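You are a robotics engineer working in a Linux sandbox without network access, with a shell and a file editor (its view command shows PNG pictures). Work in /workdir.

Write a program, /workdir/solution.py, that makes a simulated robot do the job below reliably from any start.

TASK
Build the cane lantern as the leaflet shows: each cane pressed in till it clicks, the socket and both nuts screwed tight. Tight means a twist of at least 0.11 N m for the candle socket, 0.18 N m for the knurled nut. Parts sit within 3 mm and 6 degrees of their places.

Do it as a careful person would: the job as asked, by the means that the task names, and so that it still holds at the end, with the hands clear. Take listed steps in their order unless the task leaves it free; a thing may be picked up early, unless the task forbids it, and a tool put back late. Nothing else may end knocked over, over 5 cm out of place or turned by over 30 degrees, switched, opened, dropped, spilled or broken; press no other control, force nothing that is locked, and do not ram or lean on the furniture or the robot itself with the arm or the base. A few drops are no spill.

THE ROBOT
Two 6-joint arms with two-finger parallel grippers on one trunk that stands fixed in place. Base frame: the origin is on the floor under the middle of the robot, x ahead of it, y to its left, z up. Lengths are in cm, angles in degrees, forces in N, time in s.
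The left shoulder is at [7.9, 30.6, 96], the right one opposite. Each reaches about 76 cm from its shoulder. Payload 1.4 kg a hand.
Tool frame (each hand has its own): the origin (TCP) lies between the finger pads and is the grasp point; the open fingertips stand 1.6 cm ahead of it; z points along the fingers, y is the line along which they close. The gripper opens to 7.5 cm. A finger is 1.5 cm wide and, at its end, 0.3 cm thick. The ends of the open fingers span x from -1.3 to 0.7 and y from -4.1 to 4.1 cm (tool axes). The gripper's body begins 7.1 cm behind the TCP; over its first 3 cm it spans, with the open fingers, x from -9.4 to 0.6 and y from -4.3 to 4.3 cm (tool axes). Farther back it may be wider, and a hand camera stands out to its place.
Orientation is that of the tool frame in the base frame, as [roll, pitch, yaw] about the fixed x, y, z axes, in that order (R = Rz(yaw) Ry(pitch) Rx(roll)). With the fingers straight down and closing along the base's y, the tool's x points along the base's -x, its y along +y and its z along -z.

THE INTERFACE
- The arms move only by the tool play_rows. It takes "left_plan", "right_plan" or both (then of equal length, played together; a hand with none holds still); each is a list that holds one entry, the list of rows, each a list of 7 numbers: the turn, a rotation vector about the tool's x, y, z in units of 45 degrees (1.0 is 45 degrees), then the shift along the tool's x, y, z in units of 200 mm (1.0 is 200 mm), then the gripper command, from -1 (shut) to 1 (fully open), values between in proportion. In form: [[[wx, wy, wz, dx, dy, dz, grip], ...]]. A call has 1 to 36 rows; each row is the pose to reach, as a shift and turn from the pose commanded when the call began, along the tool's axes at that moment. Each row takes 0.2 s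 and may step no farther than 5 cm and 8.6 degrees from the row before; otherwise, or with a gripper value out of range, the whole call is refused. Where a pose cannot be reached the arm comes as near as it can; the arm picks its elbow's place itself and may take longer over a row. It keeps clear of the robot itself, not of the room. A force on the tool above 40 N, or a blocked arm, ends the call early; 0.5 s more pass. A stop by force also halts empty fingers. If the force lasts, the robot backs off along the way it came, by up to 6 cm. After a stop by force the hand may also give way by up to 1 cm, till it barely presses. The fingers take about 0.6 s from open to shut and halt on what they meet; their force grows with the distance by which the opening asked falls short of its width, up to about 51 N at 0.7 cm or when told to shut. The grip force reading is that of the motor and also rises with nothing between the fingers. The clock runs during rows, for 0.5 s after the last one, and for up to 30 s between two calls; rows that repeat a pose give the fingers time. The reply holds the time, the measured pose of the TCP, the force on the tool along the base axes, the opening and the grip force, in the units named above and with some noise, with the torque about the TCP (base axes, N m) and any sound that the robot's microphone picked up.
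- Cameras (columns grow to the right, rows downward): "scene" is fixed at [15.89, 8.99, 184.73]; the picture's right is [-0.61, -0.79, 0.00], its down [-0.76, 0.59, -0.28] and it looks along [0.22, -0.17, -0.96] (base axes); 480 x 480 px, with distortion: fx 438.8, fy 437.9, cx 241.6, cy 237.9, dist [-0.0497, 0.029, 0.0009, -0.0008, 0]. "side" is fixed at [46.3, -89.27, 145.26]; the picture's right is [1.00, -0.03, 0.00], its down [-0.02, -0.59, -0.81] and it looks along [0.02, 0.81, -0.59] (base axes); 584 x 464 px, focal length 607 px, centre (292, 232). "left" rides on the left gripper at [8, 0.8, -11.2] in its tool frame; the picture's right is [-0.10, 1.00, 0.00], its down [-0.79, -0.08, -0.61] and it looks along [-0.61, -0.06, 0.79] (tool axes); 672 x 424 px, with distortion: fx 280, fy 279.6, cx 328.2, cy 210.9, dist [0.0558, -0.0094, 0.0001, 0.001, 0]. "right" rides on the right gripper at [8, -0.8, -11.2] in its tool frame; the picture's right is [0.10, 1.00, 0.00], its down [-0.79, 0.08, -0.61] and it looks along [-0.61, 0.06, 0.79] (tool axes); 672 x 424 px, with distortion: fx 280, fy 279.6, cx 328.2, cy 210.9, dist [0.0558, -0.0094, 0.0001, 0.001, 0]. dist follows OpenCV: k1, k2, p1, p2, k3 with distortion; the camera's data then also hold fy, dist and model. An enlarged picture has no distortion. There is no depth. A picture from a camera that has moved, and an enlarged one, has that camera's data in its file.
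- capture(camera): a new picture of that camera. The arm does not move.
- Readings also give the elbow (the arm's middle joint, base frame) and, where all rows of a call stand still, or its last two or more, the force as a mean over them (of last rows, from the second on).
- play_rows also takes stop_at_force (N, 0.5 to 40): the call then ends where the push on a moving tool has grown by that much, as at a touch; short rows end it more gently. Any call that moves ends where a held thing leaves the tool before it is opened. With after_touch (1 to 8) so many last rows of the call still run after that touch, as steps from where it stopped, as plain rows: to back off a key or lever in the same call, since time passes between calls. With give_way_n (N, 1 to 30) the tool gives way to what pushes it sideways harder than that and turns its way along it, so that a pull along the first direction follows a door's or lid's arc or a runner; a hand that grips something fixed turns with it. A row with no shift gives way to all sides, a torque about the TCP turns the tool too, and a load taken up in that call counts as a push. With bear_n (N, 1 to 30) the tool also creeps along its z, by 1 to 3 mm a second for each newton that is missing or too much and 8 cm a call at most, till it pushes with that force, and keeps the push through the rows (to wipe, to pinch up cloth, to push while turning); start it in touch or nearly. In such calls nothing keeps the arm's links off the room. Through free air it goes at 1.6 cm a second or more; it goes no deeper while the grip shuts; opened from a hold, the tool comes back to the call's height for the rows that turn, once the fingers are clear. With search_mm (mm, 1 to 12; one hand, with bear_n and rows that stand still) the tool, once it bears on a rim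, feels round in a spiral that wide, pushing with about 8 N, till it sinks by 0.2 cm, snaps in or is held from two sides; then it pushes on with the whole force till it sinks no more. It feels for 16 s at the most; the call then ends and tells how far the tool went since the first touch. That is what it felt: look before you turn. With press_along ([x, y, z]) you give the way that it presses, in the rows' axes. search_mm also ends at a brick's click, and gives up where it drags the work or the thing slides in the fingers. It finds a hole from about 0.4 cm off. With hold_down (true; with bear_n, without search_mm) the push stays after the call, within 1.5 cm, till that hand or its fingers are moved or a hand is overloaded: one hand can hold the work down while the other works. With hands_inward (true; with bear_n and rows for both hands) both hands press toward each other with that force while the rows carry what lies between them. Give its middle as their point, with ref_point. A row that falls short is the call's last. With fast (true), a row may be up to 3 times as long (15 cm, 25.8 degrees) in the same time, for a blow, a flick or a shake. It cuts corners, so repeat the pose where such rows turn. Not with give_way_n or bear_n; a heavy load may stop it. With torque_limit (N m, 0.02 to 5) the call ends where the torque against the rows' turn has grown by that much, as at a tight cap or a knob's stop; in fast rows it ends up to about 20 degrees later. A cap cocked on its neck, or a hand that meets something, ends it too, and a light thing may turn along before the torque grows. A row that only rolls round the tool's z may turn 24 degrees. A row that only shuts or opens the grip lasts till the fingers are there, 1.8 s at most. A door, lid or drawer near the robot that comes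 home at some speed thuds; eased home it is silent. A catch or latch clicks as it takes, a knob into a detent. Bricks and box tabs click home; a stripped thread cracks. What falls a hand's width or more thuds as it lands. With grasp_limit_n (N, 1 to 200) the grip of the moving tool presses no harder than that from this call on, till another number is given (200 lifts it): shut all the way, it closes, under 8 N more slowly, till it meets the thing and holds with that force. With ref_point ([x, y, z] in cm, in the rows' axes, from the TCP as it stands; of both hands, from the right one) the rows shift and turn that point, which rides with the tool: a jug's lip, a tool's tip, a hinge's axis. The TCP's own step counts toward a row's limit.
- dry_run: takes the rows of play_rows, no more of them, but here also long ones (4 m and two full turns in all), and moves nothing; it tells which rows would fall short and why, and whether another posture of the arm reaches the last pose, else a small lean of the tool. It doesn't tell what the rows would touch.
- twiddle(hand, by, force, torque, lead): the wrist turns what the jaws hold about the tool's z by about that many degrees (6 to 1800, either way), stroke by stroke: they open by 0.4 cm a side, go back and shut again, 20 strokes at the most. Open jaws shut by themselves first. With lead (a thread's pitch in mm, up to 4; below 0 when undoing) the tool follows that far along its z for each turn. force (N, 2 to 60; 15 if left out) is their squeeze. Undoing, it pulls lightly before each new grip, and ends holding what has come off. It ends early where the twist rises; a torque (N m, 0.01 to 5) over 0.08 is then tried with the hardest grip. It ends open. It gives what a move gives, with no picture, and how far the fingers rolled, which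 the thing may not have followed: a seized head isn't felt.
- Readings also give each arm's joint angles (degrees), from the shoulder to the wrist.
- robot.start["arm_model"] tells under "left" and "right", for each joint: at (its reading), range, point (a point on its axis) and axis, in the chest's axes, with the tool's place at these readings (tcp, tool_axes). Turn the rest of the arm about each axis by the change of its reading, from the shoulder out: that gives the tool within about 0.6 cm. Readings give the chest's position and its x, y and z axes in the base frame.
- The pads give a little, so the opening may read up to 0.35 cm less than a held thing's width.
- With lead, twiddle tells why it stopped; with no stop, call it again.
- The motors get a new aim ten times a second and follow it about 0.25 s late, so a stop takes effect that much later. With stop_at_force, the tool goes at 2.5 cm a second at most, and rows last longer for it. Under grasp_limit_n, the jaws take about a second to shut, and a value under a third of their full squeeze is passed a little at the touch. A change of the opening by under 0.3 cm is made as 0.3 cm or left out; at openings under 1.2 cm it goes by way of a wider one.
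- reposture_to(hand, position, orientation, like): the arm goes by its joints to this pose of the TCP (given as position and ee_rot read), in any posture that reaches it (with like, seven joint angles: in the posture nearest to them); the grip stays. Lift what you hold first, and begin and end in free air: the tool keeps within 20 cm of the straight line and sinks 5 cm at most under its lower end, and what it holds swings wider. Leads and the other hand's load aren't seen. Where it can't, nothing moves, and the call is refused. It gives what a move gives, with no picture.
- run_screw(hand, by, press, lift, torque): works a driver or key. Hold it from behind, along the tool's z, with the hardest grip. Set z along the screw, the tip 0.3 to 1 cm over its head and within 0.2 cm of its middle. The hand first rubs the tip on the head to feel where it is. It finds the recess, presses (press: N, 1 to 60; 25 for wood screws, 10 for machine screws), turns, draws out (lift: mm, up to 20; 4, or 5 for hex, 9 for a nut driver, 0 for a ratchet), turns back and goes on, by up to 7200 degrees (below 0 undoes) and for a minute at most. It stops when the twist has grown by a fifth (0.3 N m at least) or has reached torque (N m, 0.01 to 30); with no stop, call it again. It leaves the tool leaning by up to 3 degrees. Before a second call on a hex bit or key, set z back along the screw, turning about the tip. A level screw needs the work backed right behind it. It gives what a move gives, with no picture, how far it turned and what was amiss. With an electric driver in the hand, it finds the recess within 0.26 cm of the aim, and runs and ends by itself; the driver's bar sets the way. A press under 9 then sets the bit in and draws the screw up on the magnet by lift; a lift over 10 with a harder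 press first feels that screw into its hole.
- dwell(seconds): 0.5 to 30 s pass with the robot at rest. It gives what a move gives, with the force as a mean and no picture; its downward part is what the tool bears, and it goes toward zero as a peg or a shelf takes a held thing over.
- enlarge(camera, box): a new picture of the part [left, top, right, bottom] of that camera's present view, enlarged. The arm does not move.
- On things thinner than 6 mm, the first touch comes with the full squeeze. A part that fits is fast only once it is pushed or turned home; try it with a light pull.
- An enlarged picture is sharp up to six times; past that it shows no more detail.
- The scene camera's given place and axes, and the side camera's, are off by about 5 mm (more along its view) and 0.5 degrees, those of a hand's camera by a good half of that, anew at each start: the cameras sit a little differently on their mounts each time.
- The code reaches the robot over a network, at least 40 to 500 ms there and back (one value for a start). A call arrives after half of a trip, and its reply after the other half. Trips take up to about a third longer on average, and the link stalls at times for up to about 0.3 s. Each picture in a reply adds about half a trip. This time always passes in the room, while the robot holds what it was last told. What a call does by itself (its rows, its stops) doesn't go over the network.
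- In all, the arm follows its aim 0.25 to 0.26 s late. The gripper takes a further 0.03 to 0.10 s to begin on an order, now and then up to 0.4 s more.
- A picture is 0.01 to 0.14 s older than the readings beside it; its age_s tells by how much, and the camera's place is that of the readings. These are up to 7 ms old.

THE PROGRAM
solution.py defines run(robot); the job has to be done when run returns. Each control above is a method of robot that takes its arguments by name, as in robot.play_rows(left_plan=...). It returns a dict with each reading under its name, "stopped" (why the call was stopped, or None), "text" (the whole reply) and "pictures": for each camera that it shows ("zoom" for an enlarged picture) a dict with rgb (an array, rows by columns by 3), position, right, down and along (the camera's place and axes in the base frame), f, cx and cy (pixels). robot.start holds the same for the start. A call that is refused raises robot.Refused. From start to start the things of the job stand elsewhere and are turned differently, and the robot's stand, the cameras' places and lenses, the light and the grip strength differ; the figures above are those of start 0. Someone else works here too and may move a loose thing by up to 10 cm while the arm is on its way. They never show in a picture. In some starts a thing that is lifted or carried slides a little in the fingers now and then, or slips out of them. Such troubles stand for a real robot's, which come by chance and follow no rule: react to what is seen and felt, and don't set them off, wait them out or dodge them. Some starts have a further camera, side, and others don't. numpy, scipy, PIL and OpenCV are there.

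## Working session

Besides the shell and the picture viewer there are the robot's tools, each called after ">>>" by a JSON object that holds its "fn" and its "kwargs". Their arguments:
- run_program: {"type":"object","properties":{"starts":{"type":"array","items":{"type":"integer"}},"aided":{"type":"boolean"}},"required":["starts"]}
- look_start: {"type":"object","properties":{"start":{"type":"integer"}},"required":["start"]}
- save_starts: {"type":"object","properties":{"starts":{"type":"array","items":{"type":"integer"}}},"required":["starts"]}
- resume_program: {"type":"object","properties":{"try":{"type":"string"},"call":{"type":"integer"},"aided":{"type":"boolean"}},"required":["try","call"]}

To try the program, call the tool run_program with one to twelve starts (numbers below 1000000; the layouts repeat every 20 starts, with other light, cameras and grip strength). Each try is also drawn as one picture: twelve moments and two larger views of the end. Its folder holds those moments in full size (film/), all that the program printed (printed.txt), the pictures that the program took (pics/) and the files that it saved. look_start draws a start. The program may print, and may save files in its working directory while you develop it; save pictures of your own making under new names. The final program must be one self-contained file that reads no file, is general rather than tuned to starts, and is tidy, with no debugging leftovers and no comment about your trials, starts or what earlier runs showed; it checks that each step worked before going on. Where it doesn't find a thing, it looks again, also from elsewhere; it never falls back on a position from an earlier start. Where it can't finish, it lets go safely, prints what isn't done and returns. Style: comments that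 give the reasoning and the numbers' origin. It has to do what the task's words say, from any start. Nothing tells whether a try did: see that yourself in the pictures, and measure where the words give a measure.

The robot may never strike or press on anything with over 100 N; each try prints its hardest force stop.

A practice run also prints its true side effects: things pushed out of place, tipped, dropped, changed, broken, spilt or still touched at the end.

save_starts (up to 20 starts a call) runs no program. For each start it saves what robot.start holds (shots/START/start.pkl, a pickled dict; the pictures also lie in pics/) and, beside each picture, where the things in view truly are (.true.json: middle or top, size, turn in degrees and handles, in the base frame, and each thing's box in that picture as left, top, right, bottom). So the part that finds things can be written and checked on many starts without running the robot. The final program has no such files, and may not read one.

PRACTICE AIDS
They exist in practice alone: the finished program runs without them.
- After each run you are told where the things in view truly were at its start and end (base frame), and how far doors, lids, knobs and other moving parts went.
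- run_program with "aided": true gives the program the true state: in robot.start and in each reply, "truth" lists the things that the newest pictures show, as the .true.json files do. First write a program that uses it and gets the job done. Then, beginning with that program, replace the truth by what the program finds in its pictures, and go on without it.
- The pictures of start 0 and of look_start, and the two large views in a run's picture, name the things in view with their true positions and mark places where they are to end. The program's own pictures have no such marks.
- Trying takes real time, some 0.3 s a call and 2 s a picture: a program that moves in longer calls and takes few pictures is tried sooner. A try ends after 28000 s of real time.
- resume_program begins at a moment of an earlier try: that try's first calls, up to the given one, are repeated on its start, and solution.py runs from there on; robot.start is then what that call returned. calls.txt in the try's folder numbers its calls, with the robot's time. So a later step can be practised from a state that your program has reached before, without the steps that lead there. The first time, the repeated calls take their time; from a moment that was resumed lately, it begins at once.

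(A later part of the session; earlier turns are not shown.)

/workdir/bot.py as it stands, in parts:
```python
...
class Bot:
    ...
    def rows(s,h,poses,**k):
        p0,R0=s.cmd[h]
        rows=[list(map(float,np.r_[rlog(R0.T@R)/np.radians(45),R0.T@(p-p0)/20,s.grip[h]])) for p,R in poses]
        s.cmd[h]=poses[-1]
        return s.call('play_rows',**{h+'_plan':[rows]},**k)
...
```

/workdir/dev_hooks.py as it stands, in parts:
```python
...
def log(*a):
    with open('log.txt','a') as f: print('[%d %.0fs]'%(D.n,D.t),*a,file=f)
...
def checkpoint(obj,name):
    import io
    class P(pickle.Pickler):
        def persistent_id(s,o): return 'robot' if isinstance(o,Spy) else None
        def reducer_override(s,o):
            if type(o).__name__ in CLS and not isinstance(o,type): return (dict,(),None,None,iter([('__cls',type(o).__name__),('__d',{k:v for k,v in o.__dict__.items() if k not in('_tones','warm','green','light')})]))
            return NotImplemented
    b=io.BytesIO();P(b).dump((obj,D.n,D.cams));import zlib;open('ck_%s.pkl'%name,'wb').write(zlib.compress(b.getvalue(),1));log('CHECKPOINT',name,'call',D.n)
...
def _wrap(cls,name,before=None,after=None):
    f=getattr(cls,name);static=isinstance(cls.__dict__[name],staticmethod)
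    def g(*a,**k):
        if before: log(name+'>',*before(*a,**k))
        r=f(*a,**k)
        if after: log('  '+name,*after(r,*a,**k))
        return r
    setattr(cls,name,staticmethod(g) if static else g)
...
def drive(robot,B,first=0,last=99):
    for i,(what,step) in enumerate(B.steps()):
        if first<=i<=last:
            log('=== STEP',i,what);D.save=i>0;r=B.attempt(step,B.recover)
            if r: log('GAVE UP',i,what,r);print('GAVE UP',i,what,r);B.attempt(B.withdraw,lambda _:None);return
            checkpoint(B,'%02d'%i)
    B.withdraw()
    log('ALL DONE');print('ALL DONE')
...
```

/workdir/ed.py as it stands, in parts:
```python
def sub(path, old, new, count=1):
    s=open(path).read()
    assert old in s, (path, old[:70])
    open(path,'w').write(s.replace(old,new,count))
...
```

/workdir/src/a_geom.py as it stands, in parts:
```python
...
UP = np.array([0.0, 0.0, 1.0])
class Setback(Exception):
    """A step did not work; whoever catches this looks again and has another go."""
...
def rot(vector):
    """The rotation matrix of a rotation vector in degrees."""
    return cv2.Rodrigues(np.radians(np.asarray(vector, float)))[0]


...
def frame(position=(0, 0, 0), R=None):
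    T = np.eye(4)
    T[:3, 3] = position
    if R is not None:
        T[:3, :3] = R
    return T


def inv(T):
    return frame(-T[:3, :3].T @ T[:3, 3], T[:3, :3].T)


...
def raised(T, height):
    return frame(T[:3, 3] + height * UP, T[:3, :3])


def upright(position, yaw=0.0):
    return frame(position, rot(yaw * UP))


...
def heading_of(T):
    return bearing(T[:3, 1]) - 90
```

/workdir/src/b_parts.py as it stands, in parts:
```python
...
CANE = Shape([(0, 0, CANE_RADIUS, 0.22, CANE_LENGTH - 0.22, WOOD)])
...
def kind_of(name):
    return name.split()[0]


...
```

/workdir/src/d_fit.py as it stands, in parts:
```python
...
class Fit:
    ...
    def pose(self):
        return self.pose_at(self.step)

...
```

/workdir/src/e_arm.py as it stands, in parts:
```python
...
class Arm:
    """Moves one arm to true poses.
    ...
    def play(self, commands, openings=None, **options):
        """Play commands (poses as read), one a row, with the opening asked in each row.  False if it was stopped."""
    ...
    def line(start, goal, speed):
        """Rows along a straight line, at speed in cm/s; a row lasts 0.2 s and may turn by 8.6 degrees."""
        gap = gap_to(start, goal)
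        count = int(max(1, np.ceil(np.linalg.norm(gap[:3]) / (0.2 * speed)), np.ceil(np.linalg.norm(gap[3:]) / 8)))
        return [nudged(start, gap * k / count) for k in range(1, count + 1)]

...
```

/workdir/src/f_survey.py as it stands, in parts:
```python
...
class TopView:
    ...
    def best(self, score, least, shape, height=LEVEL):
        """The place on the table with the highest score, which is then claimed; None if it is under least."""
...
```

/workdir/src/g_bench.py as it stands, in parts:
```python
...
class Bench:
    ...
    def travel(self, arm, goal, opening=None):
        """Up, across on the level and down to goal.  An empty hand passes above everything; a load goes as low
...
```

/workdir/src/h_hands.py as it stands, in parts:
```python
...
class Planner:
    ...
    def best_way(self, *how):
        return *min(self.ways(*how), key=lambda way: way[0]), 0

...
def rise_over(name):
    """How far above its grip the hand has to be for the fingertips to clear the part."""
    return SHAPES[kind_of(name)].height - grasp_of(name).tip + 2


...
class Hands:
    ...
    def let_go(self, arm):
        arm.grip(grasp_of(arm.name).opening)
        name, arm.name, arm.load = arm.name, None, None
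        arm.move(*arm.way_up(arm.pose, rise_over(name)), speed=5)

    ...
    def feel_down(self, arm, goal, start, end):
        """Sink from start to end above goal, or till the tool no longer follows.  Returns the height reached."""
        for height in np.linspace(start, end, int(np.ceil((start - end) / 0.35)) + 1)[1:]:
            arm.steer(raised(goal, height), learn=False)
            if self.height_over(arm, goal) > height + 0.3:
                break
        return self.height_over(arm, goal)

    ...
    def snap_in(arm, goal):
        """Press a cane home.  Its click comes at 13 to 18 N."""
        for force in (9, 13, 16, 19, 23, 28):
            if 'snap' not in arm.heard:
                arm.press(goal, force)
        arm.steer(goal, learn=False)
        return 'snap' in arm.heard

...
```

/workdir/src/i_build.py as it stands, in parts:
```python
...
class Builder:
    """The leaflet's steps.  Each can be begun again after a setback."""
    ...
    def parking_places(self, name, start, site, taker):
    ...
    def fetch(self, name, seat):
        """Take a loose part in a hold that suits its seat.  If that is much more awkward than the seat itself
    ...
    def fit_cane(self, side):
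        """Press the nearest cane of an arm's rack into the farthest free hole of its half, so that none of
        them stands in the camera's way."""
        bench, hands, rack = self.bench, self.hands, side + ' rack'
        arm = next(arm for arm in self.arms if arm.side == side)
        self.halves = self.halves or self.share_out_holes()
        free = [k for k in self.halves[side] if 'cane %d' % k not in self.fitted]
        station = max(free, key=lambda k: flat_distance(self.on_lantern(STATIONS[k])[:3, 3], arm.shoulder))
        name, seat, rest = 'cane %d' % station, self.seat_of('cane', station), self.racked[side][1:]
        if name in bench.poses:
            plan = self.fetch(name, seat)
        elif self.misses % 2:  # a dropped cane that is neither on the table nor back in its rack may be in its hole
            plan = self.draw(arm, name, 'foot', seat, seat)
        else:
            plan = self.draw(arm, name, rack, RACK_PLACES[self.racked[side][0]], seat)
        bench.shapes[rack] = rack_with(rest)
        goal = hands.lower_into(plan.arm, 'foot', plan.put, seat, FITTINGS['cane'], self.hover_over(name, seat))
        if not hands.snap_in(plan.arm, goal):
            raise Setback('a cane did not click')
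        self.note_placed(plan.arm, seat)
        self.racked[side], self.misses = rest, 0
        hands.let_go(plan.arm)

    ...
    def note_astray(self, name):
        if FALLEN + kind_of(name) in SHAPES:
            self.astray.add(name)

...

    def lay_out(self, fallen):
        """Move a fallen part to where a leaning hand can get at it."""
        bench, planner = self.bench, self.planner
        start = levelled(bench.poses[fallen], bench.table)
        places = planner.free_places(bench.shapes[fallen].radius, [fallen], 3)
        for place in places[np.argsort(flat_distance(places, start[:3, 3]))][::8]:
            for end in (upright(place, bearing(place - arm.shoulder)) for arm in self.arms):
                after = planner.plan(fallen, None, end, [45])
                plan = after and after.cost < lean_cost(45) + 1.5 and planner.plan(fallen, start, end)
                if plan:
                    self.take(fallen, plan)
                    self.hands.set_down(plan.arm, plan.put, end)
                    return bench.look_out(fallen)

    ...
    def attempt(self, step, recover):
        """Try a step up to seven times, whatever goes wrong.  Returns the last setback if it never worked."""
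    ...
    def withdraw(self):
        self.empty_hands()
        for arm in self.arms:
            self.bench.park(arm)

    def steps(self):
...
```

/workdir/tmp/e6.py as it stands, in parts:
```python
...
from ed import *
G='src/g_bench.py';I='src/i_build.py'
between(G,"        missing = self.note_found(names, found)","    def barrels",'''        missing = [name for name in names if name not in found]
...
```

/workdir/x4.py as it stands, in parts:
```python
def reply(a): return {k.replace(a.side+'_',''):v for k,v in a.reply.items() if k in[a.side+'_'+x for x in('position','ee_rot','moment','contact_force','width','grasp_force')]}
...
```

```bash
cd /workdir; ls runs | tail -30
```

```text
032_start37
032_start39
032_start42
032_start43
032_start54
032_start56
032_start58
033_start16
033_start2
033_start9
034_start16
034_start2
035_start2
036_start60
036_start61
036_start62
036_start63
036_start66
036_start71
036_start74
036_start75
036_start76
036_start77
036_start78
036_start79
037_start60
037_start62
037_start66
038_start61
038_start74
```

```bash
cd /workdir; sed -n 139,223p runs/038_start74/log.txt | cut -c1-190 | grep -v "steer" ; ls runs/038_start74/pics | sed -n 100,170p | tr '\n' ' '
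```

```text
[148 289s] recover> SETBACK Setback('a move was cut short') [('right', 'cane 13', 0.0, None), ('left', None, 7.5, None)] attempt>fit_cane>lower_into>travel>_move>move>_run_rows>
[149 290s]   grip (0,) width 0.0
[150 292s]   grip (2.2,) width 2.19
[161 298s]   scene_views
[162 298s]   TRUTH foot [44.2, -10.1] z74.0 y44.0 t0; candle [48.7, -26.8] z74.0 y-82.0 t0; glass [69.4, -16.6] z74.0 y-46.0 t0; ring [50.4, 10.2] z74.0 y-85.0 t0; socket [45.9, -49.7] z74.0
[162 298s]   found {'cane 13': (50.2, -28.7)}
[164 308s]    fit f0164_75.jpg r0.5 sup 0.66 n 98 step [ 1.24 -0.27 -0.33  0.15  0.13  0.  ]
[164 308s]    fit f0164_76.jpg r0.5 sup 0.17 n 98 step [-0.62  0.49 -0.   -0.   -0.    0.  ]
[164 308s]    fit f0164_77.jpg r0.5 sup 0.00 n 98 step [-0.06  0.03  0.    0.    0.    0.  ]
[164 308s]   spot cane 13 [ 51.42 -28.93  73.66] yaw 0.0 tilt 0.2 TRUE [52.0, -26.9] z[73.9, 75.0] yaw -29.0 tilt 90
[165 308s]   TRUTH foot [44.2, -10.1] z74.0 y44.0 t0; candle [48.7, -26.8] z74.0 y-82.0 t0; glass [69.4, -16.6] z74.0 y-46.0 t0; ring [50.4, 10.2] z74.0 y-85.0 t0; socket [45.9, -49.7] z74.0
[165 308s]   found {'fallen-cane 13': (52.4, -25.8)}
[167 316s]    fit f0167_78.jpg r4.3 sup 0.79 n 98 step [ 0.86 -0.44 -0.16 -0.    0.02  3.6 ]
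[167 316s]    fit f0167_79.jpg r4.3 sup 0.79 n 98 step [-0.14 -0.49 -0.14 -0.    0.02  3.56]
[167 316s]    fit f0167_80.jpg r4.3 sup 0.83 n 98 step [ 0.16 -0.5  -0.2  -0.    0.01  3.57]
[167 316s]   spot fallen-cane 13 [ 52.88 -25.92  73.78] yaw 63.6 tilt 0.0 TRUE [52.0, -26.9] z[73.9, 75.0] yaw -29.0 tilt 90
[167 316s]   seek cane 13 -> fallen-cane 13
[167 316s] stand_up> cane 13
[167 316s] approach> right fallen-cane 13 [ 51.58 -28.53  75.84] heading 64 lean 45
[170 325s]    fit f0170_81.jpg r4.3 sup 0.99 n 98 step [ 0.35 -0.16 -0.24  0.    0.15 -0.87]
[170 325s]   spot fallen-cane 13 [ 53.17 -25.68  73.74] yaw 62.7 tilt 0.1 TRUE [52.0, -26.9] z[73.9, 75.0] yaw -29.0 tilt 90
[178 334s]   grip (0, 200) width 0.75
[180 338s]    carry cane 13 top 7.9 to [ 41.59 -30.73]
[183 347s]    fit f0183_82.jpg r0.5 sup 1.00 n 21 step [-0.1   0.04 -0.03  0.02  0.28  0.09]
[183 347s]    fit f0183_83.jpg r0.5 sup 1.00 n 21 step [-0.09  0.04 -0.03  0.01  0.32  0.07]
[183 347s]   look_in_hand cane 13 sup 1.00 [ 41.94 -29.48  75.95] yaw -101.6 tilt 0.1 pinch [0.62 0.04 1.33] mid 0.02 TRUE [40.6, -30.5] z[75.9, 84.1] yaw -118.0 tilt 180
[190 355s]   grip (2.2,) width 2.25
[191 357s]   stand_up cane 13 [ 42.01 -29.23  73.98] yaw -101.7 tilt 0.0
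[193 365s]    fit f0193_84.jpg r0.5 sup 1.00 n 98 step [ 0.31 -0.06 -0.03  0.26 -0.14  0.  ]
[193 365s]   spot cane 13 [ 41.89 -29.52  73.95] yaw -101.7 tilt 0.3 TRUE [40.6, -30.4] z[74.0, 82.2] yaw -118.0 tilt 180
[193 365s] approach> right cane 13 [ 41.89 -29.52  82.08] heading 3 lean 0
[196 374s]    fit f0196_85.jpg r0.5 sup 1.00 n 98 step [ 0.09 -0.08  0.04  0.16 -0.41  0.  ]
[196 374s]   spot cane 13 [ 41.79 -29.59  74.03] yaw -101.7 tilt 0.4 TRUE [40.6, -30.4] z[74.0, 82.2] yaw -118.0 tilt 180
[202 381s]   grip (0, 200) width 0.75
[203 383s] lower_into> right cane 13 [50.7  -7.05 82.68] heading -83 lean 0
[203 383s]   stand_off shift [  3.   -12.    -0.52] low 3.0
[203 383s]    carry cane 13 top 6.0 to [ 53.67 -19.03]
[206 390s]    fit f0206_86.jpg r0.5 sup 1.00 n 56 step [-0.05  0.01 -0.11 -0.34 -0.01 -0.  ]
[206 390s]    fit f0206_87.jpg r0.5 sup 1.00 n 56 step [ 0.17 -0.03 -0.41 -0.49 -0.83 -0.01]
[206 390s]   look_in_hand cane 13 sup 1.00 [ 53.81 -19.08  77.26] yaw 172.3 tilt 0.8 pinch [-0.08  0.03  1.46] mid 0.02 TRUE [52.9, -20.5] z[77.4, 85.7] yaw 156.0 tilt 178
[207 390s]    fit f0207_88.jpg r7.8 sup 1.00 n 116 step [-0.1   0.09 -0.02  0.05 -0.02  0.56]
[207 390s]   spot foot [44.72 -9.1  73.96] yaw 45.5 tilt 0.1 TRUE [44.2, -10.1] z[74.0, 84.0] yaw 44.0 tilt 0
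[207 390s]    carry cane 13 top 11.0 to [48.29 -8.09]
[208 395s]    carry cane 13 top 9.1 to [50.51 -6.94]
[210 397s]    fit f0210_89.jpg r7.8 sup 0.86 n 515 step [ 0.01 -0.04 -0.02  0.17  0.27 -0.02]
[210 397s]   spot foot [44.76 -9.12 73.96] yaw 45.5 tilt 0.3 TRUE [44.2, -10.1] z[74.0, 84.0] yaw 44.0 tilt 0
[213 400s]    fit f0213_90.jpg r7.8 sup 0.87 n 497 step [0.11 0.09 0.05 0.16 0.22 0.03]
[213 400s]   spot foot [44.77 -8.98 74.03] yaw 45.5 tilt 0.3 TRUE [44.2, -10.1] z[74.0, 84.0] yaw 44.0 tilt 0
[222 411s]   press 3 z 75.15 miss [ 0.   -0.13 -0.54 -0.16 -0.01  0.06] F [-1.4, -1.3, -0.1]
[222 411s]   sink cane 13 0.01
[222 411s]   lower_into height 0.01
[223 413s]   press 9 z 74.60 miss [-0.07 -0.17 -0.17 -0.52 -0.17 -0.06] F [0.7, -0.5, 9.1]
[224 415s]   press 13 z 74.60 miss [-0.05 -0.27 -0.2  -0.64 -0.08 -0.07] F [-1.1, -0.5, 12.7]
[225 416s]   press 16 z 74.60 miss [-0.09 -0.28 -0.23 -0.64 -0.09  0.03] F [-0.3, 1.0, 15.7]
[226 418s]   press 19 z 74.60 miss [-0.12 -0.31 -0.23 -0.74 -0.11  0.03] F [0.4, -0.3, 20.2]
[227 420s]   press 23 z 74.60 miss [-0.13 -0.37 -0.27 -0.86  0.08  0.02] F [-2.1, -0.3, 21.7]
[228 422s]   press 28 z 74.60 miss [-0.39 -0.48 -0.53 -1.12  0.42  0.01] F [-1.4, -0.7, 26.7]
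[229 427s] recover> SETBACK Setback('a cane did not click') [('right', 'cane 13', 0.75, None), ('left', None, 7.5, None)] attempt>fit_cane>
143_zoom.png 144_zoom.json 144_zoom.png 145_zoom.json 145_zoom.png 146_zoom.json 146_zoom.png 147_zoom.json 147_zoom.png 148_zoom.json 148_zoom.png 149_zoom.json 149_zoom.png 150_scene.json 150_scene.png 152_zoom.json 152_zoom.png 153_scene.json 153_scene.png 155_zoom.json 155_zoom.png 157_zoom.json 157_zoom.png 160_zoom.json 160_zoom.png 163_zoom.json 163_zoom.png 181_scene.json 181_scene.png 182_zoom.json 182_zoom.png 183_zoom.json 183_zoom.png 184_zoom.json 184_zoom.png 185_zoom.json 185_zoom.png 186_zoom.json 186_zoom.png 187_zoom.json 187_zoom.png 188_zoom.json 188_zoom.png 189_zoom.json 189_zoom.png 190_scene.json 190_scene.png 192_zoom.json 192_zoom.png 193_scene.json 193_scene.png 195_zoom.json 195_zoom.png 199_zoom.json 199_zoom.png 213_zoom.json 213_zoom.png 224_zoom.json 224_zoom.png 227_zoom.json 227_zoom.png 238_zoom.json 238_zoom.png 239_zoom.json 239_zoom.png 242_zoom.json 242_zoom.png 245_zoom.json 245_zoom.png 267_zoom.json 267_zoom.png 
```

```bash
cd /workdir; python3 mont.py tmp/m.png 4 0.6 runs/038_start74/f0167_80.jpg runs/038_start74/f0170_81.jpg runs/038_start74/f0183_82.jpg runs/038_start74/f0193_84.jpg runs/038_start74/f0196_85.jpg runs/038_start74/f0206_86.jpg runs/038_start74/f0210_89.jpg runs/038_start74/f0213_90.jpg; cat mont.py; grep -n "" runs/038_start74/calls.txt | sed -n 160,172p
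```

```text
import sys, numpy as np
from PIL import Image, ImageDraw
def mont(files, out, cols=2, scale=1.0, label=True):
    ims=[Image.open(f).convert('RGB') for f in files]
    if scale!=1: ims=[i.resize((int(i.width*scale),int(i.height*scale)),Image.LANCZOS) for i in ims]
    w=max(i.width for i in ims);h=max(i.height for i in ims)
    rows=(len(ims)+cols-1)//cols
    M=Image.new('RGB',(w*cols,h*rows))
    for k,i in enumerate(ims):
        if label: ImageDraw.Draw(i).text((3,3),files[k].split('/')[-1] if 'shots' not in files[k] else files[k],fill=(255,255,0))
        M.paste(i,((k%cols)*w,(k//cols)*h))
    M.save(out)
if __name__=='__main__':
    mont(sys.argv[4:],sys.argv[1],int(sys.argv[2]),float(sys.argv[3]))
160:160 299.9 s enlarge
161:161 300.1 s enlarge
162:162 300.3 s capture
163:163 307.8 s play_rows
164:164 307.9 s enlarge
165:165 308.2 s capture
166:166 315.6 s play_rows
167:167 315.8 s enlarge
168:168 322.5 s play_rows
169:169 324.7 s play_rows
170:170 324.9 s enlarge
171:171 326.2 s play_rows
172:172 327.4 s play_rows
```

View /workdir/tmp/m.png

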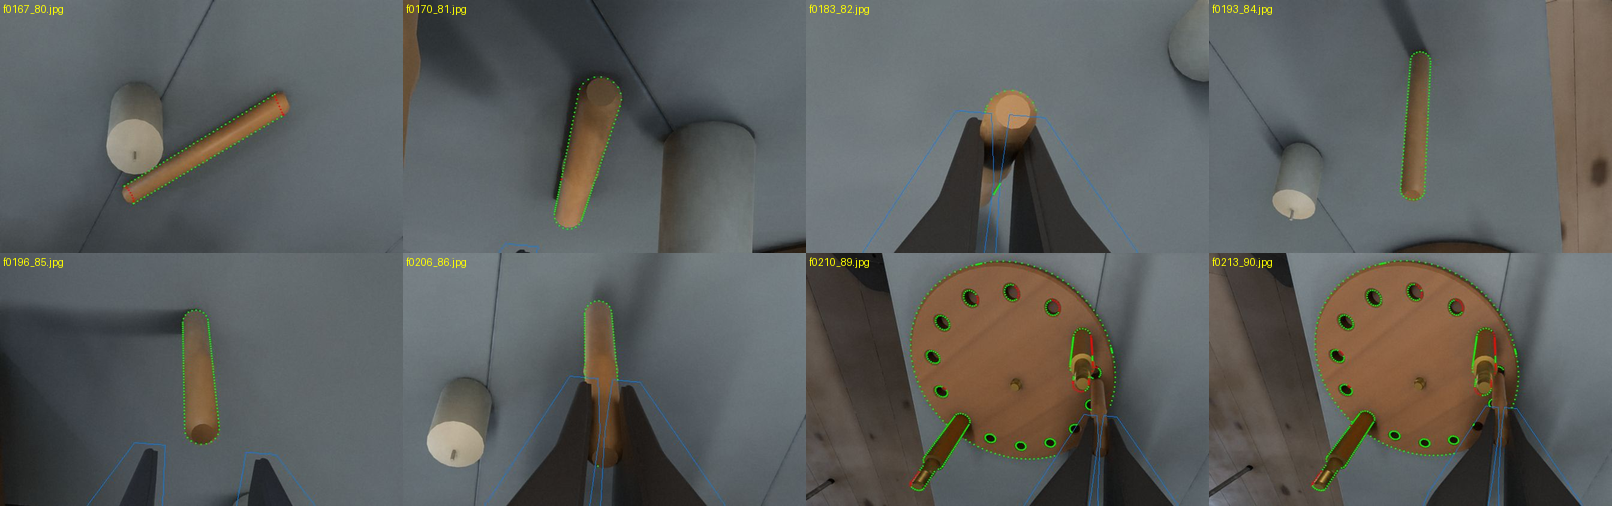

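```bash
cd /workdir; python3 - <<'E'
import cv2,glob,numpy as np
def match(f):
    a=cv2.imread(f).astype(float);best=[]
    for p in glob.glob('runs/038_start74/pics/*_zoom.png'):
        b=cv2.imread(p)
        if b.shape==a.shape: best.append((np.abs(a-b).mean(),p))
    return min(best)[1]
fs=[match('runs/038_start74/'+f) for f in ('f0167_80.jpg','f0170_81.jpg','f0193_84.jpg','f0196_85.jpg')]
print(fs)
a=cv2.imread(fs[0]);print(a.shape)
c1=cv2.resize(a[280:360,180:280],None,fx=6,fy=6,interpolation=cv2.INTER_CUBIC);c2=cv2.resize(a[135:215,400:500],None,fx=6,fy=6,interpolation=cv2.INTER_CUBIC)
b=cv2.imread(fs[2])
c3=cv2.resize(b[70:150,300:400],None,fx=6,fy=6,interpolation=cv2.INTER_CUBIC);c4=cv2.resize(b[270:350,290:390],None,fx=6,fy=6,interpolation=cv2.INTER_CUBIC)
cv2.imwrite('tmp/m.png',np.vstack([np.hstack([c1,c2]),np.hstack([c3,c4])]))
E
```

```text
['runs/038_start74/pics/195_zoom.png', 'runs/038_start74/pics/199_zoom.png', 'runs/038_start74/pics/224_zoom.png', 'runs/038_start74/pics/227_zoom.png']
(422, 672, 3)
```

View /workdir/tmp/m.png

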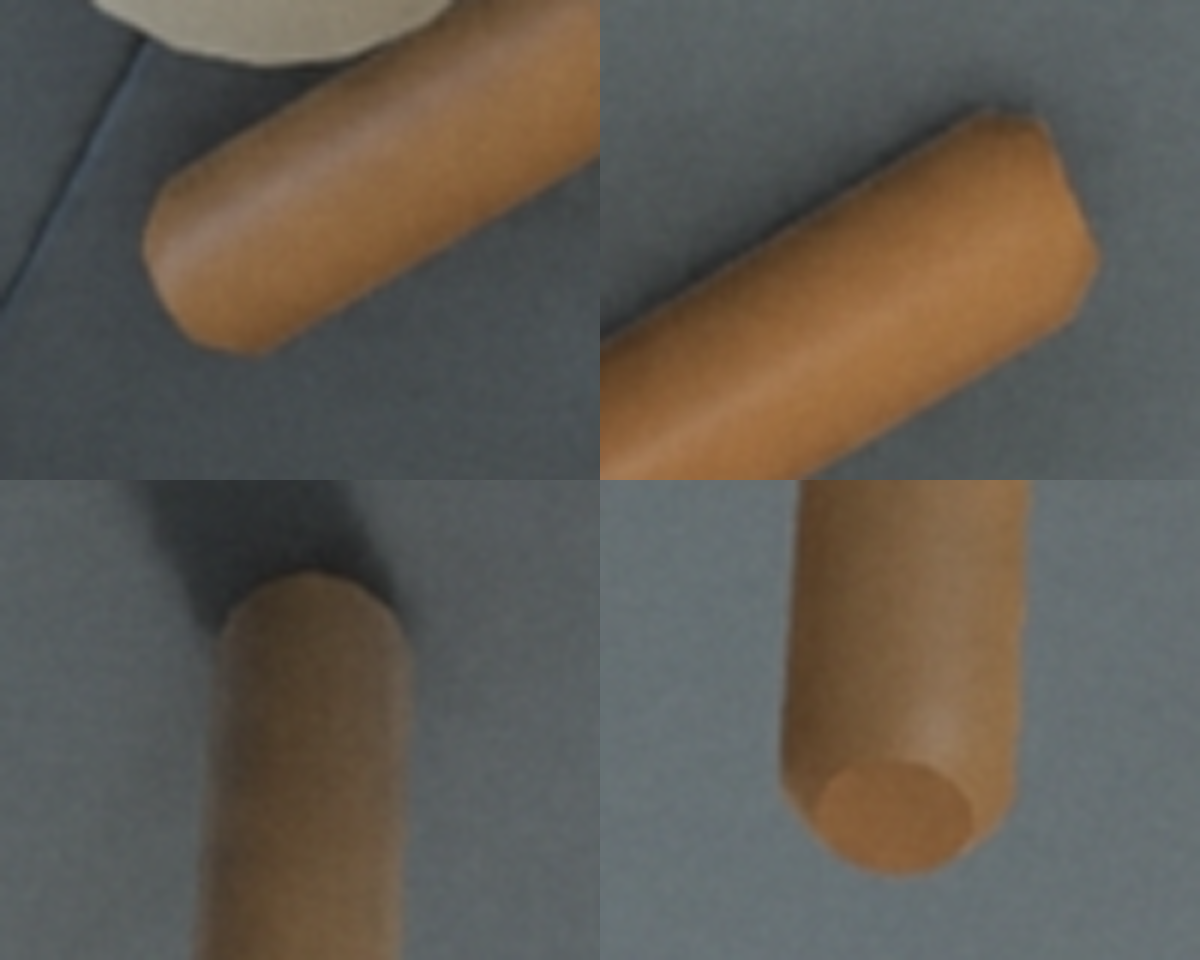

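```bash
cd /workdir; cat ed.py; python3 - <<'E'
from ed import sub
sub('src/i_build.py','''        if name in bench.poses:
            plan = self.fetch(name, seat)
''','''        dropped = name in bench.poses
        if dropped:
            plan = self.fetch(name, seat)
''')
sub('src/i_build.py','''        if not hands.snap_in(plan.arm, goal):
            raise Setback('a cane did not click')
''','''        if not hands.snap_in(plan.arm, goal):
            if dropped:
                self.lay_down(plan.arm)
            raise Setback('a cane did not click')
''')
sub('src/i_build.py','''    def lay_out(self, fallen):''','''    def lay_down(self, arm):
        """A cane's ends look alike, but only one clicks.  Let go at a slant, with the lower end toward the arm, it
        comes to lie so that stand_up turns it over."""
        name, grip = arm.name, inv(arm.held)
        hold = frame(R=rot([0, 45, 0])) @ upright(0, -heading_of(grip)) @ grip
        for place in self.parking_places(name, arm.origin[1], self.bench.poses['foot'], arm):
            cost, hand, _ = self.planner.best_way(arm, name, place, hold, rise_over(name))
            if cost < 4:
                self.bench.travel(arm, raised(hand, 2))
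                self.hands.feel_down(arm, hand, 2, -0.5)
                self.note_astray(name)
                return self.hands.let_go(arm)

    def lay_out(self, fallen):''')
E
cat >> dev_hooks.py <<'E'
_wrap(Builder,'lay_down',before=lambda s,a:(a.name,),after=lambda r,s,a:(a.name,a.pose[:3,3],a.reply.get('heard')))
E
cat > x16.py <<'E'
class F: plan=None;n=0
_rr=Arm.run_rows
def _run_rows(s,rows):
    if F.plan and s.load is not None and kind_of(s.name)==F.plan[0]:
        F.n+=1
        if F.n==F.plan[1]:
            k=max(1,int(len(rows)*F.plan[2]));F.plan=None;w=min(7.5,s.width+1.2)
            part=rows[:k+4];s.play(part,[0]*k+[w]*(len(part)-k));s.play([s.command]*3,[w]*3);s.opening=0 if kind_of(s.name)!='cane' or s.pose[2,3]>0 else w
            log('INJECTED drop',s.name,(s.pose@s.held)[:3,3],s.reply.get('heard'))
            s.play(s.line(s.command,raised(s.command,4),8),[w]*len(s.line(s.command,raised(s.command,4),8)));s.grip(0)
            raise Setback('a move was cut short')
    return _rr(s,rows)
Arm.run_rows=_run_rows
@dev_run
def run(robot):
    B=Builder(robot);steps=B.steps();drive(robot,B,0,1)
    for i,pl in enumerate([('cane',2,0.45),('cane',2,0.6),('cane',2,0.35),('cane',2,0.5)]):
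        F.plan,F.n=pl,0;log('=== CANE',i,pl);r=B.attempt(steps[6+i+4*(i>1)][1],B.recover)
        if r: log('GAVE UP',r);break
        checkpoint(B,'%02d'%(6+i))
    B.withdraw()
E
bash mk.sh x16.py; cat sb.sh
```

```text
def sub(path, old, new, count=1):
    s=open(path).read()
    assert old in s, (path, old[:70])
    open(path,'w').write(s.replace(old,new,count))
def between(path, a, b, new):
    s=open(path).read(); i=s.index(a); j=s.index(b,i) if b else len(s)
    open(path,'w').write(s[:i]+new+s[j:])
2222 solution.py
for d in runs/$1_start*; do echo "== ${d##*start} $(grep -cE ' sink ' $d/log.txt) sinks"; grep -E "SETBACK|GAVE|Error|thud|crack|out of reach" $d/log.txt | sed "s/recover> SETBACK//;s/attempt><lambda>>//;s/\[('right.*\] //" | cut -c1-170 | head -${2:-5}; done
```

>>> {"fn": "run_program", "kwargs": {"starts": [74,62,66], "aided": true}}

```text
start 74: the program ran to its end; ended at 1123 s after 615 calls; force stops 0; side effects: none; picture: runs/039_start74/film.png
truly, at the start (base frame, cm): lantern foot middle [53.4, -9.3, 79.0], turned 103.0 degrees; short candle middle [48.7, -26.8, 75.9], turned -82.0 degrees; lantern glass middle [73.1, -5.5, 77.8], turned -49.0 degrees; lantern ring middle [50.4, 10.2, 74.7], turned -85.0 degrees; candle socket middle [45.9, -49.7, 75.5], turned 99.0 degrees; lantern cane middle [44.5, 23.0, 78.7], turned -90.0 degrees; lantern cane middle [48.3, 23.0, 78.7], turned -90.0 degrees; lantern cane middle [52.1, 23.0, 78.7], turned -90.0 degrees; lantern cane middle [55.9, 23.0, 78.7], turned -90.0 degrees; lantern cane middle [59.7, 23.0, 78.7], turned -90.0 degrees; lantern cane middle [63.5, 23.0, 78.7], turned -90.0 degrees; lantern cane middle [44.5, -39.0, 78.7], turned -90.0 degrees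; lantern cane middle [48.3, -39.0, 78.7], turned -90.0 degrees; lantern cane middle [52.1, -39.0, 78.7], turned -90.0 degrees; lantern cane middle [55.9, -39.0, 78.7], turned -90.0 degrees; lantern cane middle [59.7, -39.0, 78.7], turned -90.0 degrees
truly, at the end (base frame, cm): lantern foot middle [44.2, -10.1, 79.0], turned 43.0 degrees; short candle middle [48.6, -26.8, 75.9], turned -82.0 degrees; lantern glass middle [73.1, -5.5, 77.8], turned -49.0 degrees; lantern ring middle [50.4, 10.2, 74.7], turned -85.0 degrees; candle socket middle [45.9, -49.7, 75.5], turned 99.0 degrees; lantern cane middle [49.0, 13.3, 75.5], turned 16.0 degrees; lantern cane middle [48.3, 23.0, 78.7], turned -90.0 degrees; lantern cane middle [52.1, 23.0, 78.7], turned -90.0 degrees; lantern cane middle [55.9, 23.0, 78.7], turned -90.0 degrees; lantern cane middle [59.7, 23.0, 78.7], turned -90.0 degrees; lantern cane middle [63.5, 23.0, 78.7], turned -90.0 degrees; lantern cane middle [50.1, -8.2, 78.7], turned 175.0 degrees; lantern cane middle [50.4, -10.9, 78.7], turned 36.0 degrees; lantern cane middle [52.1, -39.0, 78.7], turned -90.0 degrees; lantern cane middle [55.9, -39.0, 78.7], turned -90.0 degrees; lantern cane middle [59.7, -39.0, 78.7], turned -90.0 degrees
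ALL DONE

start 62: the program ran to its end; ended at 2068 s after 1114 calls; force stops 0; side effects: none; picture: runs/039_start62/film.png
truly, at the start (base frame, cm): lantern foot middle [53.2, 1.5, 79.0], turned 5.0 degrees; short candle middle [47.2, -39.2, 75.9], turned -145.0 degrees; lantern glass middle [77.6, -25.2, 77.8], turned 21.0 degrees; lantern ring middle [38.2, 21.6, 74.7], turned -14.0 degrees; candle socket middle [50.3, -12.6, 75.5], turned -38.0 degrees; lantern cane middle [39.5, 33.0, 78.7], turned -90.0 degrees; lantern cane middle [43.3, 33.0, 78.7], turned -90.0 degrees; lantern cane middle [47.1, 33.0, 78.7], turned -90.0 degrees; lantern cane middle [50.9, 33.0, 78.7], turned -90.0 degrees; lantern cane middle [54.7, 33.0, 78.7], turned -90.0 degrees; lantern cane middle [58.5, 33.0, 78.7], turned -90.0 degrees; lantern cane middle [39.5, -29.0, 78.7], turned -90.0 degrees; lantern cane middle [43.3, -29.0, 78.7], turned -90.0 degrees; lantern cane middle [47.1, -29.0, 78.7], turned -90.0 degrees; lantern cane middle [50.9, -29.0, 78.7], turned -90.0 degrees; lantern cane middle [54.7, -29.0, 78.7], turned -90.0 degrees
truly, at the end (base frame, cm): lantern foot middle [39.1, -3.1, 79.0], turned 58.0 degrees; short candle middle [47.2, -39.2, 75.9], turned -145.0 degrees; lantern glass middle [77.6, -25.2, 77.8], turned 21.0 degrees; lantern ring middle [38.2, 21.6, 74.7], turned -14.0 degrees; candle socket middle [50.3, -12.6, 75.5], turned -38.0 degrees; lantern cane middle [40.6, 46.3, 74.5], turned -99.0 degrees; lantern cane middle [43.3, 33.0, 78.7], turned -90.0 degrees; lantern cane middle [47.1, 33.0, 78.7], turned -90.0 degrees; lantern cane middle [50.9, 33.0, 78.7], turned -90.0 degrees; lantern cane middle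 [54.7, 33.0, 78.7], turned -90.0 degrees; lantern cane middle [58.5, 33.0, 78.7], turned -90.0 degrees; lantern cane middle [44.4, 0.1, 78.7], turned 170.0 degrees; lantern cane middle [45.3, -2.5, 78.7], turned 146.0 degrees; lantern cane middle [47.1, -29.0, 78.7], turned -90.0 degrees; lantern cane middle [50.9, -29.0, 78.7], turned -90.0 degrees; lantern cane middle [54.7, -29.0, 78.7], turned -90.0 degrees
ALL DONE

start 66: the program ran to its end; ended at 1111 s after 550 calls; force stops 0; side effects: none; picture: runs/039_start66/film.png
truly, at the start (base frame, cm): lantern foot middle [60.4, -16.3, 79.0], turned -175.0 degrees; short candle middle [46.0, -14.2, 75.9], turned -165.0 degrees; lantern glass middle [39.0, -43.7, 77.8], turned -145.0 degrees; lantern ring middle [56.9, 12.3, 74.7], turned 50.0 degrees; candle socket middle [39.0, -3.7, 75.5], turned -86.0 degrees; lantern cane middle [39.5, 28.0, 78.7], turned -90.0 degrees; lantern cane middle [43.3, 28.0, 78.7], turned -90.0 degrees; lantern cane middle [47.1, 28.0, 78.7], turned -90.0 degrees; lantern cane middle [50.9, 28.0, 78.7], turned -90.0 degrees; lantern cane middle [54.7, 28.0, 78.7], turned -90.0 degrees; lantern cane middle [58.5, 28.0, 78.7], turned -90.0 degrees; lantern cane middle [39.5, -34.0, 78.7], turned -90.0 degrees; lantern cane middle [43.3, -34.0, 78.7], turned -90.0 degrees; lantern cane middle [47.1, -34.0, 78.7], turned -90.0 degrees; lantern cane middle [50.9, -34.0, 78.7], turned -90.0 degrees; lantern cane middle [54.7, -34.0, 78.7], turned -90.0 degrees
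truly, at the end (base frame, cm): lantern foot middle [42.1, 11.4, 79.0], turned 134.0 degrees; short candle middle [46.0, -14.2, 75.9], turned -165.0 degrees; lantern glass middle [39.0, -43.7, 77.8], turned -145.0 degrees; lantern ring middle [61.6, 15.4, 74.7], turned 76.0 degrees; candle socket middle [39.0, -3.7, 75.5], turned -86.0 degrees; lantern cane middle [39.5, 28.0, 78.7], turned -90.0 degrees; lantern cane middle [43.3, 28.0, 78.7], turned -90.0 degrees; lantern cane middle [47.1, 28.0, 78.7], turned -90.0 degrees; lantern cane middle [50.9, 28.0, 78.7], turned -90.0 degrees; lantern cane middle [54.7, 28.0, 78.7], turned -90.0 degrees; lantern cane middle [58.5, 28.0, 78.7], turned -90.0 degrees; lantern cane middle [36.3, 13.5, 78.7], turned -136.0 degrees; lantern cane middle [45.8, -21.1, 74.5], turned 2.0 degrees; lantern cane middle [47.1, -34.0, 78.7], turned -90.0 degrees; lantern cane middle [50.9, -34.0, 78.7], turned -90.0 degrees; lantern cane middle [54.7, -34.0, 78.7], turned -90.0 degrees
ALL DONE
```

```bash
cd /workdir; for s in 74 62 66; do echo "== $s"; grep -E "=== CANE|SETBACK|GAVE|Error|seek|stand_up|lay_|INJ" runs/039_start$s/log.txt | sed "s/recover> SETBACK//;s/\[('right.*\] //" | cut -c1-150; done
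```

```text
== 74
[94 186s] === CANE 0 ('cane', 2, 0.45)
[106 208s] INJECTED drop cane 13 [ 53.31 -21.31  79.33] None
[108 210s]  Setback('a move was cut short') attempt>fit_cane>lower_into>travel>_move>move>_run_rows>
[129 240s]   seek cane 13 -> fallen-cane 13
[129 240s] stand_up> cane 13
[129 240s] lay_out> fallen-cane 13
[179 318s]   stand_up cane 13 [ 41.97 -29.35  74.02] yaw -100.0 tilt 0.0
[216 386s] lay_down> cane 13
[227 405s]   lay_down None [ 41.41 -34.69  82.89] None
[227 405s]  Setback('a cane did not click') attempt>fit_cane>
[245 434s]   seek cane 13 -> fallen-cane 13
[245 434s] stand_up> cane 13
[270 476s]   stand_up cane 13 [ 37.69 -44.29  74.02] yaw -108.3 tilt 0.0
[301 530s]    play_rows {'heard': 'snap'}
[305 536s] === CANE 1 ('cane', 2, 0.6)
[317 557s] INJECTED drop cane 12 [ 41.87 -24.67  78.82] None
[319 559s]  Setback('a move was cut short') attempt>fit_cane>lower_into>travel>_move>move>_run_rows>
[340 589s]   seek cane 12 -> fallen-cane 12
[340 589s] stand_up> cane 12
[369 641s]   stand_up cane 12 [37.81  3.93 74.02] yaw 50.9 tilt 0.0
[409 731s]    play_rows {'heard': 'snap'}
[413 737s] === CANE 2 ('cane', 2, 0.35)
[426 764s] INJECTED drop cane 6 [45.83 10.63 81.16] None
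[428 767s]  Setback('a move was cut short') attempt>fit_cane>lower_into>travel>_move>move>_run_rows>
[447 792s]   seek cane 6 -> None
[459 825s]  Lost('the cane 6 is not where it was') attempt>fit_cane>draw>close_on>
[477 848s]   seek cane 6 -> None
[489 883s]  Lost('the cane 6 is not where it was') attempt>fit_cane>draw>close_on>
[508 909s]   seek cane 6 -> None
[520 941s]  Lost('the cane 6 is not where it was') attempt>fit_cane>draw>close_on>
[538 965s]   seek cane 6 -> None
[550 999s]  Lost('the cane 6 is not where it was') attempt>fit_cane>draw>close_on>
[569 1024s]   seek cane 6 -> None
[581 1056s]  Lost('the cane 6 is not where it was') attempt>fit_cane>draw>close_on>
[599 1080s]   seek cane 6 -> None
[611 1113s] GAVE UP the cane 6 is not where it was
== 62
[119 244s] === CANE 0 ('cane', 2, 0.45)
[131 268s] INJECTED drop cane 13 [ 36.03 -16.55  79.59] None
[133 270s]  Setback('a move was cut short') attempt>fit_cane>lower_into>travel>_move>move>_run_rows>
[154 298s]   seek cane 13 -> fallen-cane 13
[154 298s] stand_up> cane 13
[179 337s]   stand_up cane 13 [ 45.98 -19.43  74.18] yaw 102.3 tilt 0.0
[216 402s] lay_down> cane 13
[228 423s]   lay_down None [ 41.01 -23.06  83.33] None
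[228 423s]  Setback('a cane did not click') attempt>fit_cane>
[246 449s]   seek cane 13 -> fallen-cane 13
[246 449s] stand_up> cane 13
[277 506s]   stand_up cane 13 [43.12  9.85 74.18] yaw 64.8 tilt 0.0
[309 557s]    play_rows {'heard': 'snap'}
[313 563s] === CANE 1 ('cane', 2, 0.6)
[326 593s] INJECTED drop cane 12 [ 36.92 -17.14  79.32] None
[328 596s]  Setback('a move was cut short') attempt>fit_cane>lower_into>travel>_move>move>_run_rows>
[349 625s]   seek cane 12 -> fallen-cane 12
[349 625s] stand_up> cane 12
[349 625s] lay_out> fallen-cane 12
[402 708s]   stand_up cane 12 [ 45.5  -19.12  74.18] yaw 118.6 tilt 0.0
[439 776s] lay_down> cane 12
[451 797s]   lay_down None [ 42.81 -23.8   82.81] None
[451 797s]  Setback('a cane did not click') attempt>fit_cane>
[469 824s]   seek cane 12 -> fallen-cane 12
[469 824s] stand_up> cane 12
[474 840s]  Lost('the fallen-cane 12 is not where it was') attempt>recover>stand_up>take>approach>spot>best_fit>
[492 870s]   seek cane 12 -> fallen-cane 12
[492 870s] stand_up> cane 12
[492 870s] lay_out> fallen-cane 12
[547 974s]   stand_up cane 12 [43.15  9.92 74.18] yaw 60.6 tilt 0.0
[595 1071s] lay_down> cane 12
[606 1091s]   lay_down None [46.4  15.79 83.17] None
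[606 1091s]  Setback('a cane did not click') attempt>fit_cane>
[624 1118s]   seek cane 12 -> fallen-cane 12
[624 1118s] stand_up> cane 12
[651 1168s]   stand_up cane 12 [ 31.9  -15.38  74.18] yaw 106.4 tilt 0.0
[685 1226s]    play_rows {'heard': 'snap'}
[689 1232s] === CANE 2 ('cane', 2, 0.35)
[702 1259s] INJECTED drop cane 6 [42.41 21.24 79.7 ] None
[704 1261s]  Setback('a move was cut short') attempt>fit_cane>lower_into>travel>_move>move>_run_rows>
[726 1298s]   seek cane 6 -> fallen-cane 6
[726 1298s] stand_up> cane 6
[726 1298s] lay_out> fallen-cane 6
[781 1385s]   stand_up cane 6 [41.82 44.19 74.18] yaw 133.4 tilt 0.0
[820 1477s] lay_down> cane 6
[832 1500s]   lay_down None [38.54 48.33 83.51] None
[832 1500s]  Setback('a cane did not click') attempt>fit_cane>
[851 1530s]   seek cane 6 -> fallen-cane 6
[851 1530s] stand_up> cane 6
[879 1572s]   stand_up cane 6 [46.01 50.14 74.18] yaw -68.9 tilt 0.0
[919 1666s] lay_down> cane 6
[932 1690s]   lay_down None [39.28 50.5  83.02] None
[932 1690s]  Setback('a cane did not click') attempt>fit_cane>
[951 1721s]   seek cane 6 -> fallen-cane 6
[951 1721s] stand_up> cane 6
[951 1721s] lay_out> fallen-cane 6
[951 1721s]  Setback('the fallen-cane 6 cannot be picked up') attempt>recover>stand_up>
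[970 1770s]   seek cane 6 -> fallen-cane 6
[970 1770s] stand_up> cane 6
[970 1770s] lay_out> fallen-cane 6
[970 1770s]  Setback('the fallen-cane 6 cannot be picked up') attempt>recover>stand_up>
[989 1819s]   seek cane 6 -> fallen-cane 6
[989 1819s] stand_up> cane 6
[989 1819s] lay_out> fallen-cane 6
[989 1819s]  Setback('the fallen-cane 6 cannot be picked up') attempt>recover>stand_up>
[1008 1866s]   seek cane 6 -> fallen-cane 6
[1008 1866s] stand_up> cane 6
[1008 1866s] lay_out> fallen-cane 6
[1063 1949s]   stand_up cane 6 [35.66 48.2  74.18] yaw 111.0 tilt 0.0
[1103 2042s] lay_down> cane 6
[1113 2064s]   lay_down None [40.81 47.18 84.2 ] None
[1113 2064s] GAVE UP a cane did not click
== 66
[109 236s] === CANE 0 ('cane', 2, 0.45)
[121 260s] INJECTED drop cane 8 [ 46.85 -14.17  79.93] None
[123 263s]  Setback('a move was cut short') attempt>fit_cane>lower_into>travel>_move>move>_run_rows>
[144 296s]   seek cane 8 -> fallen-cane 8
[144 296s] stand_up> cane 8
[168 337s]   stand_up cane 8 [ 40.75 -22.77  73.97] yaw 93.8 tilt 0.0
[202 405s] lay_down> cane 8
[212 424s]   lay_down None [ 41.06 -17.16  83.44] None
[212 424s]  Setback('a cane did not click') attempt>fit_cane>
[230 455s]   seek cane 8 -> fallen-cane 8
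[230 455s] stand_up> cane 8
[230 455s] lay_out> fallen-cane 8
[281 548s]   stand_up cane 8 [32.78 -3.55 73.97] yaw 42.2 tilt 0.0
[316 628s]    play_rows {'heard': 'snap'}
[320 633s] === CANE 1 ('cane', 2, 0.6)
[333 663s] INJECTED drop cane 13 [ 50.92 -12.28  79.56] None
[335 666s]  Setback('a move was cut short') attempt>fit_cane>lower_into>travel>_move>move>_run_rows>
[352 687s]   seek cane 13 -> fallen-cane 13
[352 687s] stand_up> cane 13
[377 727s]   stand_up cane 13 [ 46.97 -24.6   73.97] yaw 100.4 tilt 0.0
[419 817s] lay_down> cane 13
[430 837s]   lay_down None [ 46.66 -19.17  83.37] None
[430 837s]  Setback('a cane did not click') attempt>fit_cane>
[448 870s]   seek cane 13 -> fallen-cane 13
[448 870s] stand_up> cane 13
[453 889s]  Lost('the fallen-cane 13 is not where it was') attempt>recover>stand_up>take>approach>spot>best_fit>
[471 923s]   seek cane 13 -> fallen-cane 13
[471 923s] stand_up> cane 13
[476 941s]  Lost('the fallen-cane 13 is not where it was') attempt>recover>stand_up>take>approach>spot>best_fit>
[495 977s]   seek cane 13 -> fallen-cane 13
[495 977s] stand_up> cane 13
[500 995s]  Lost('the fallen-cane 13 is not where it was') attempt>recover>stand_up>take>approach>spot>best_fit>
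[519 1030s]   seek cane 13 -> fallen-cane 13
[519 1030s] stand_up> cane 13
[524 1048s]  Lost('the fallen-cane 13 is not where it was') attempt>recover>stand_up>take>approach>spot>best_fit>
[543 1084s]   seek cane 13 -> fallen-cane 13
[543 1084s] stand_up> cane 13
[548 1102s] GAVE UP the fallen-cane 13 is not where it was
```

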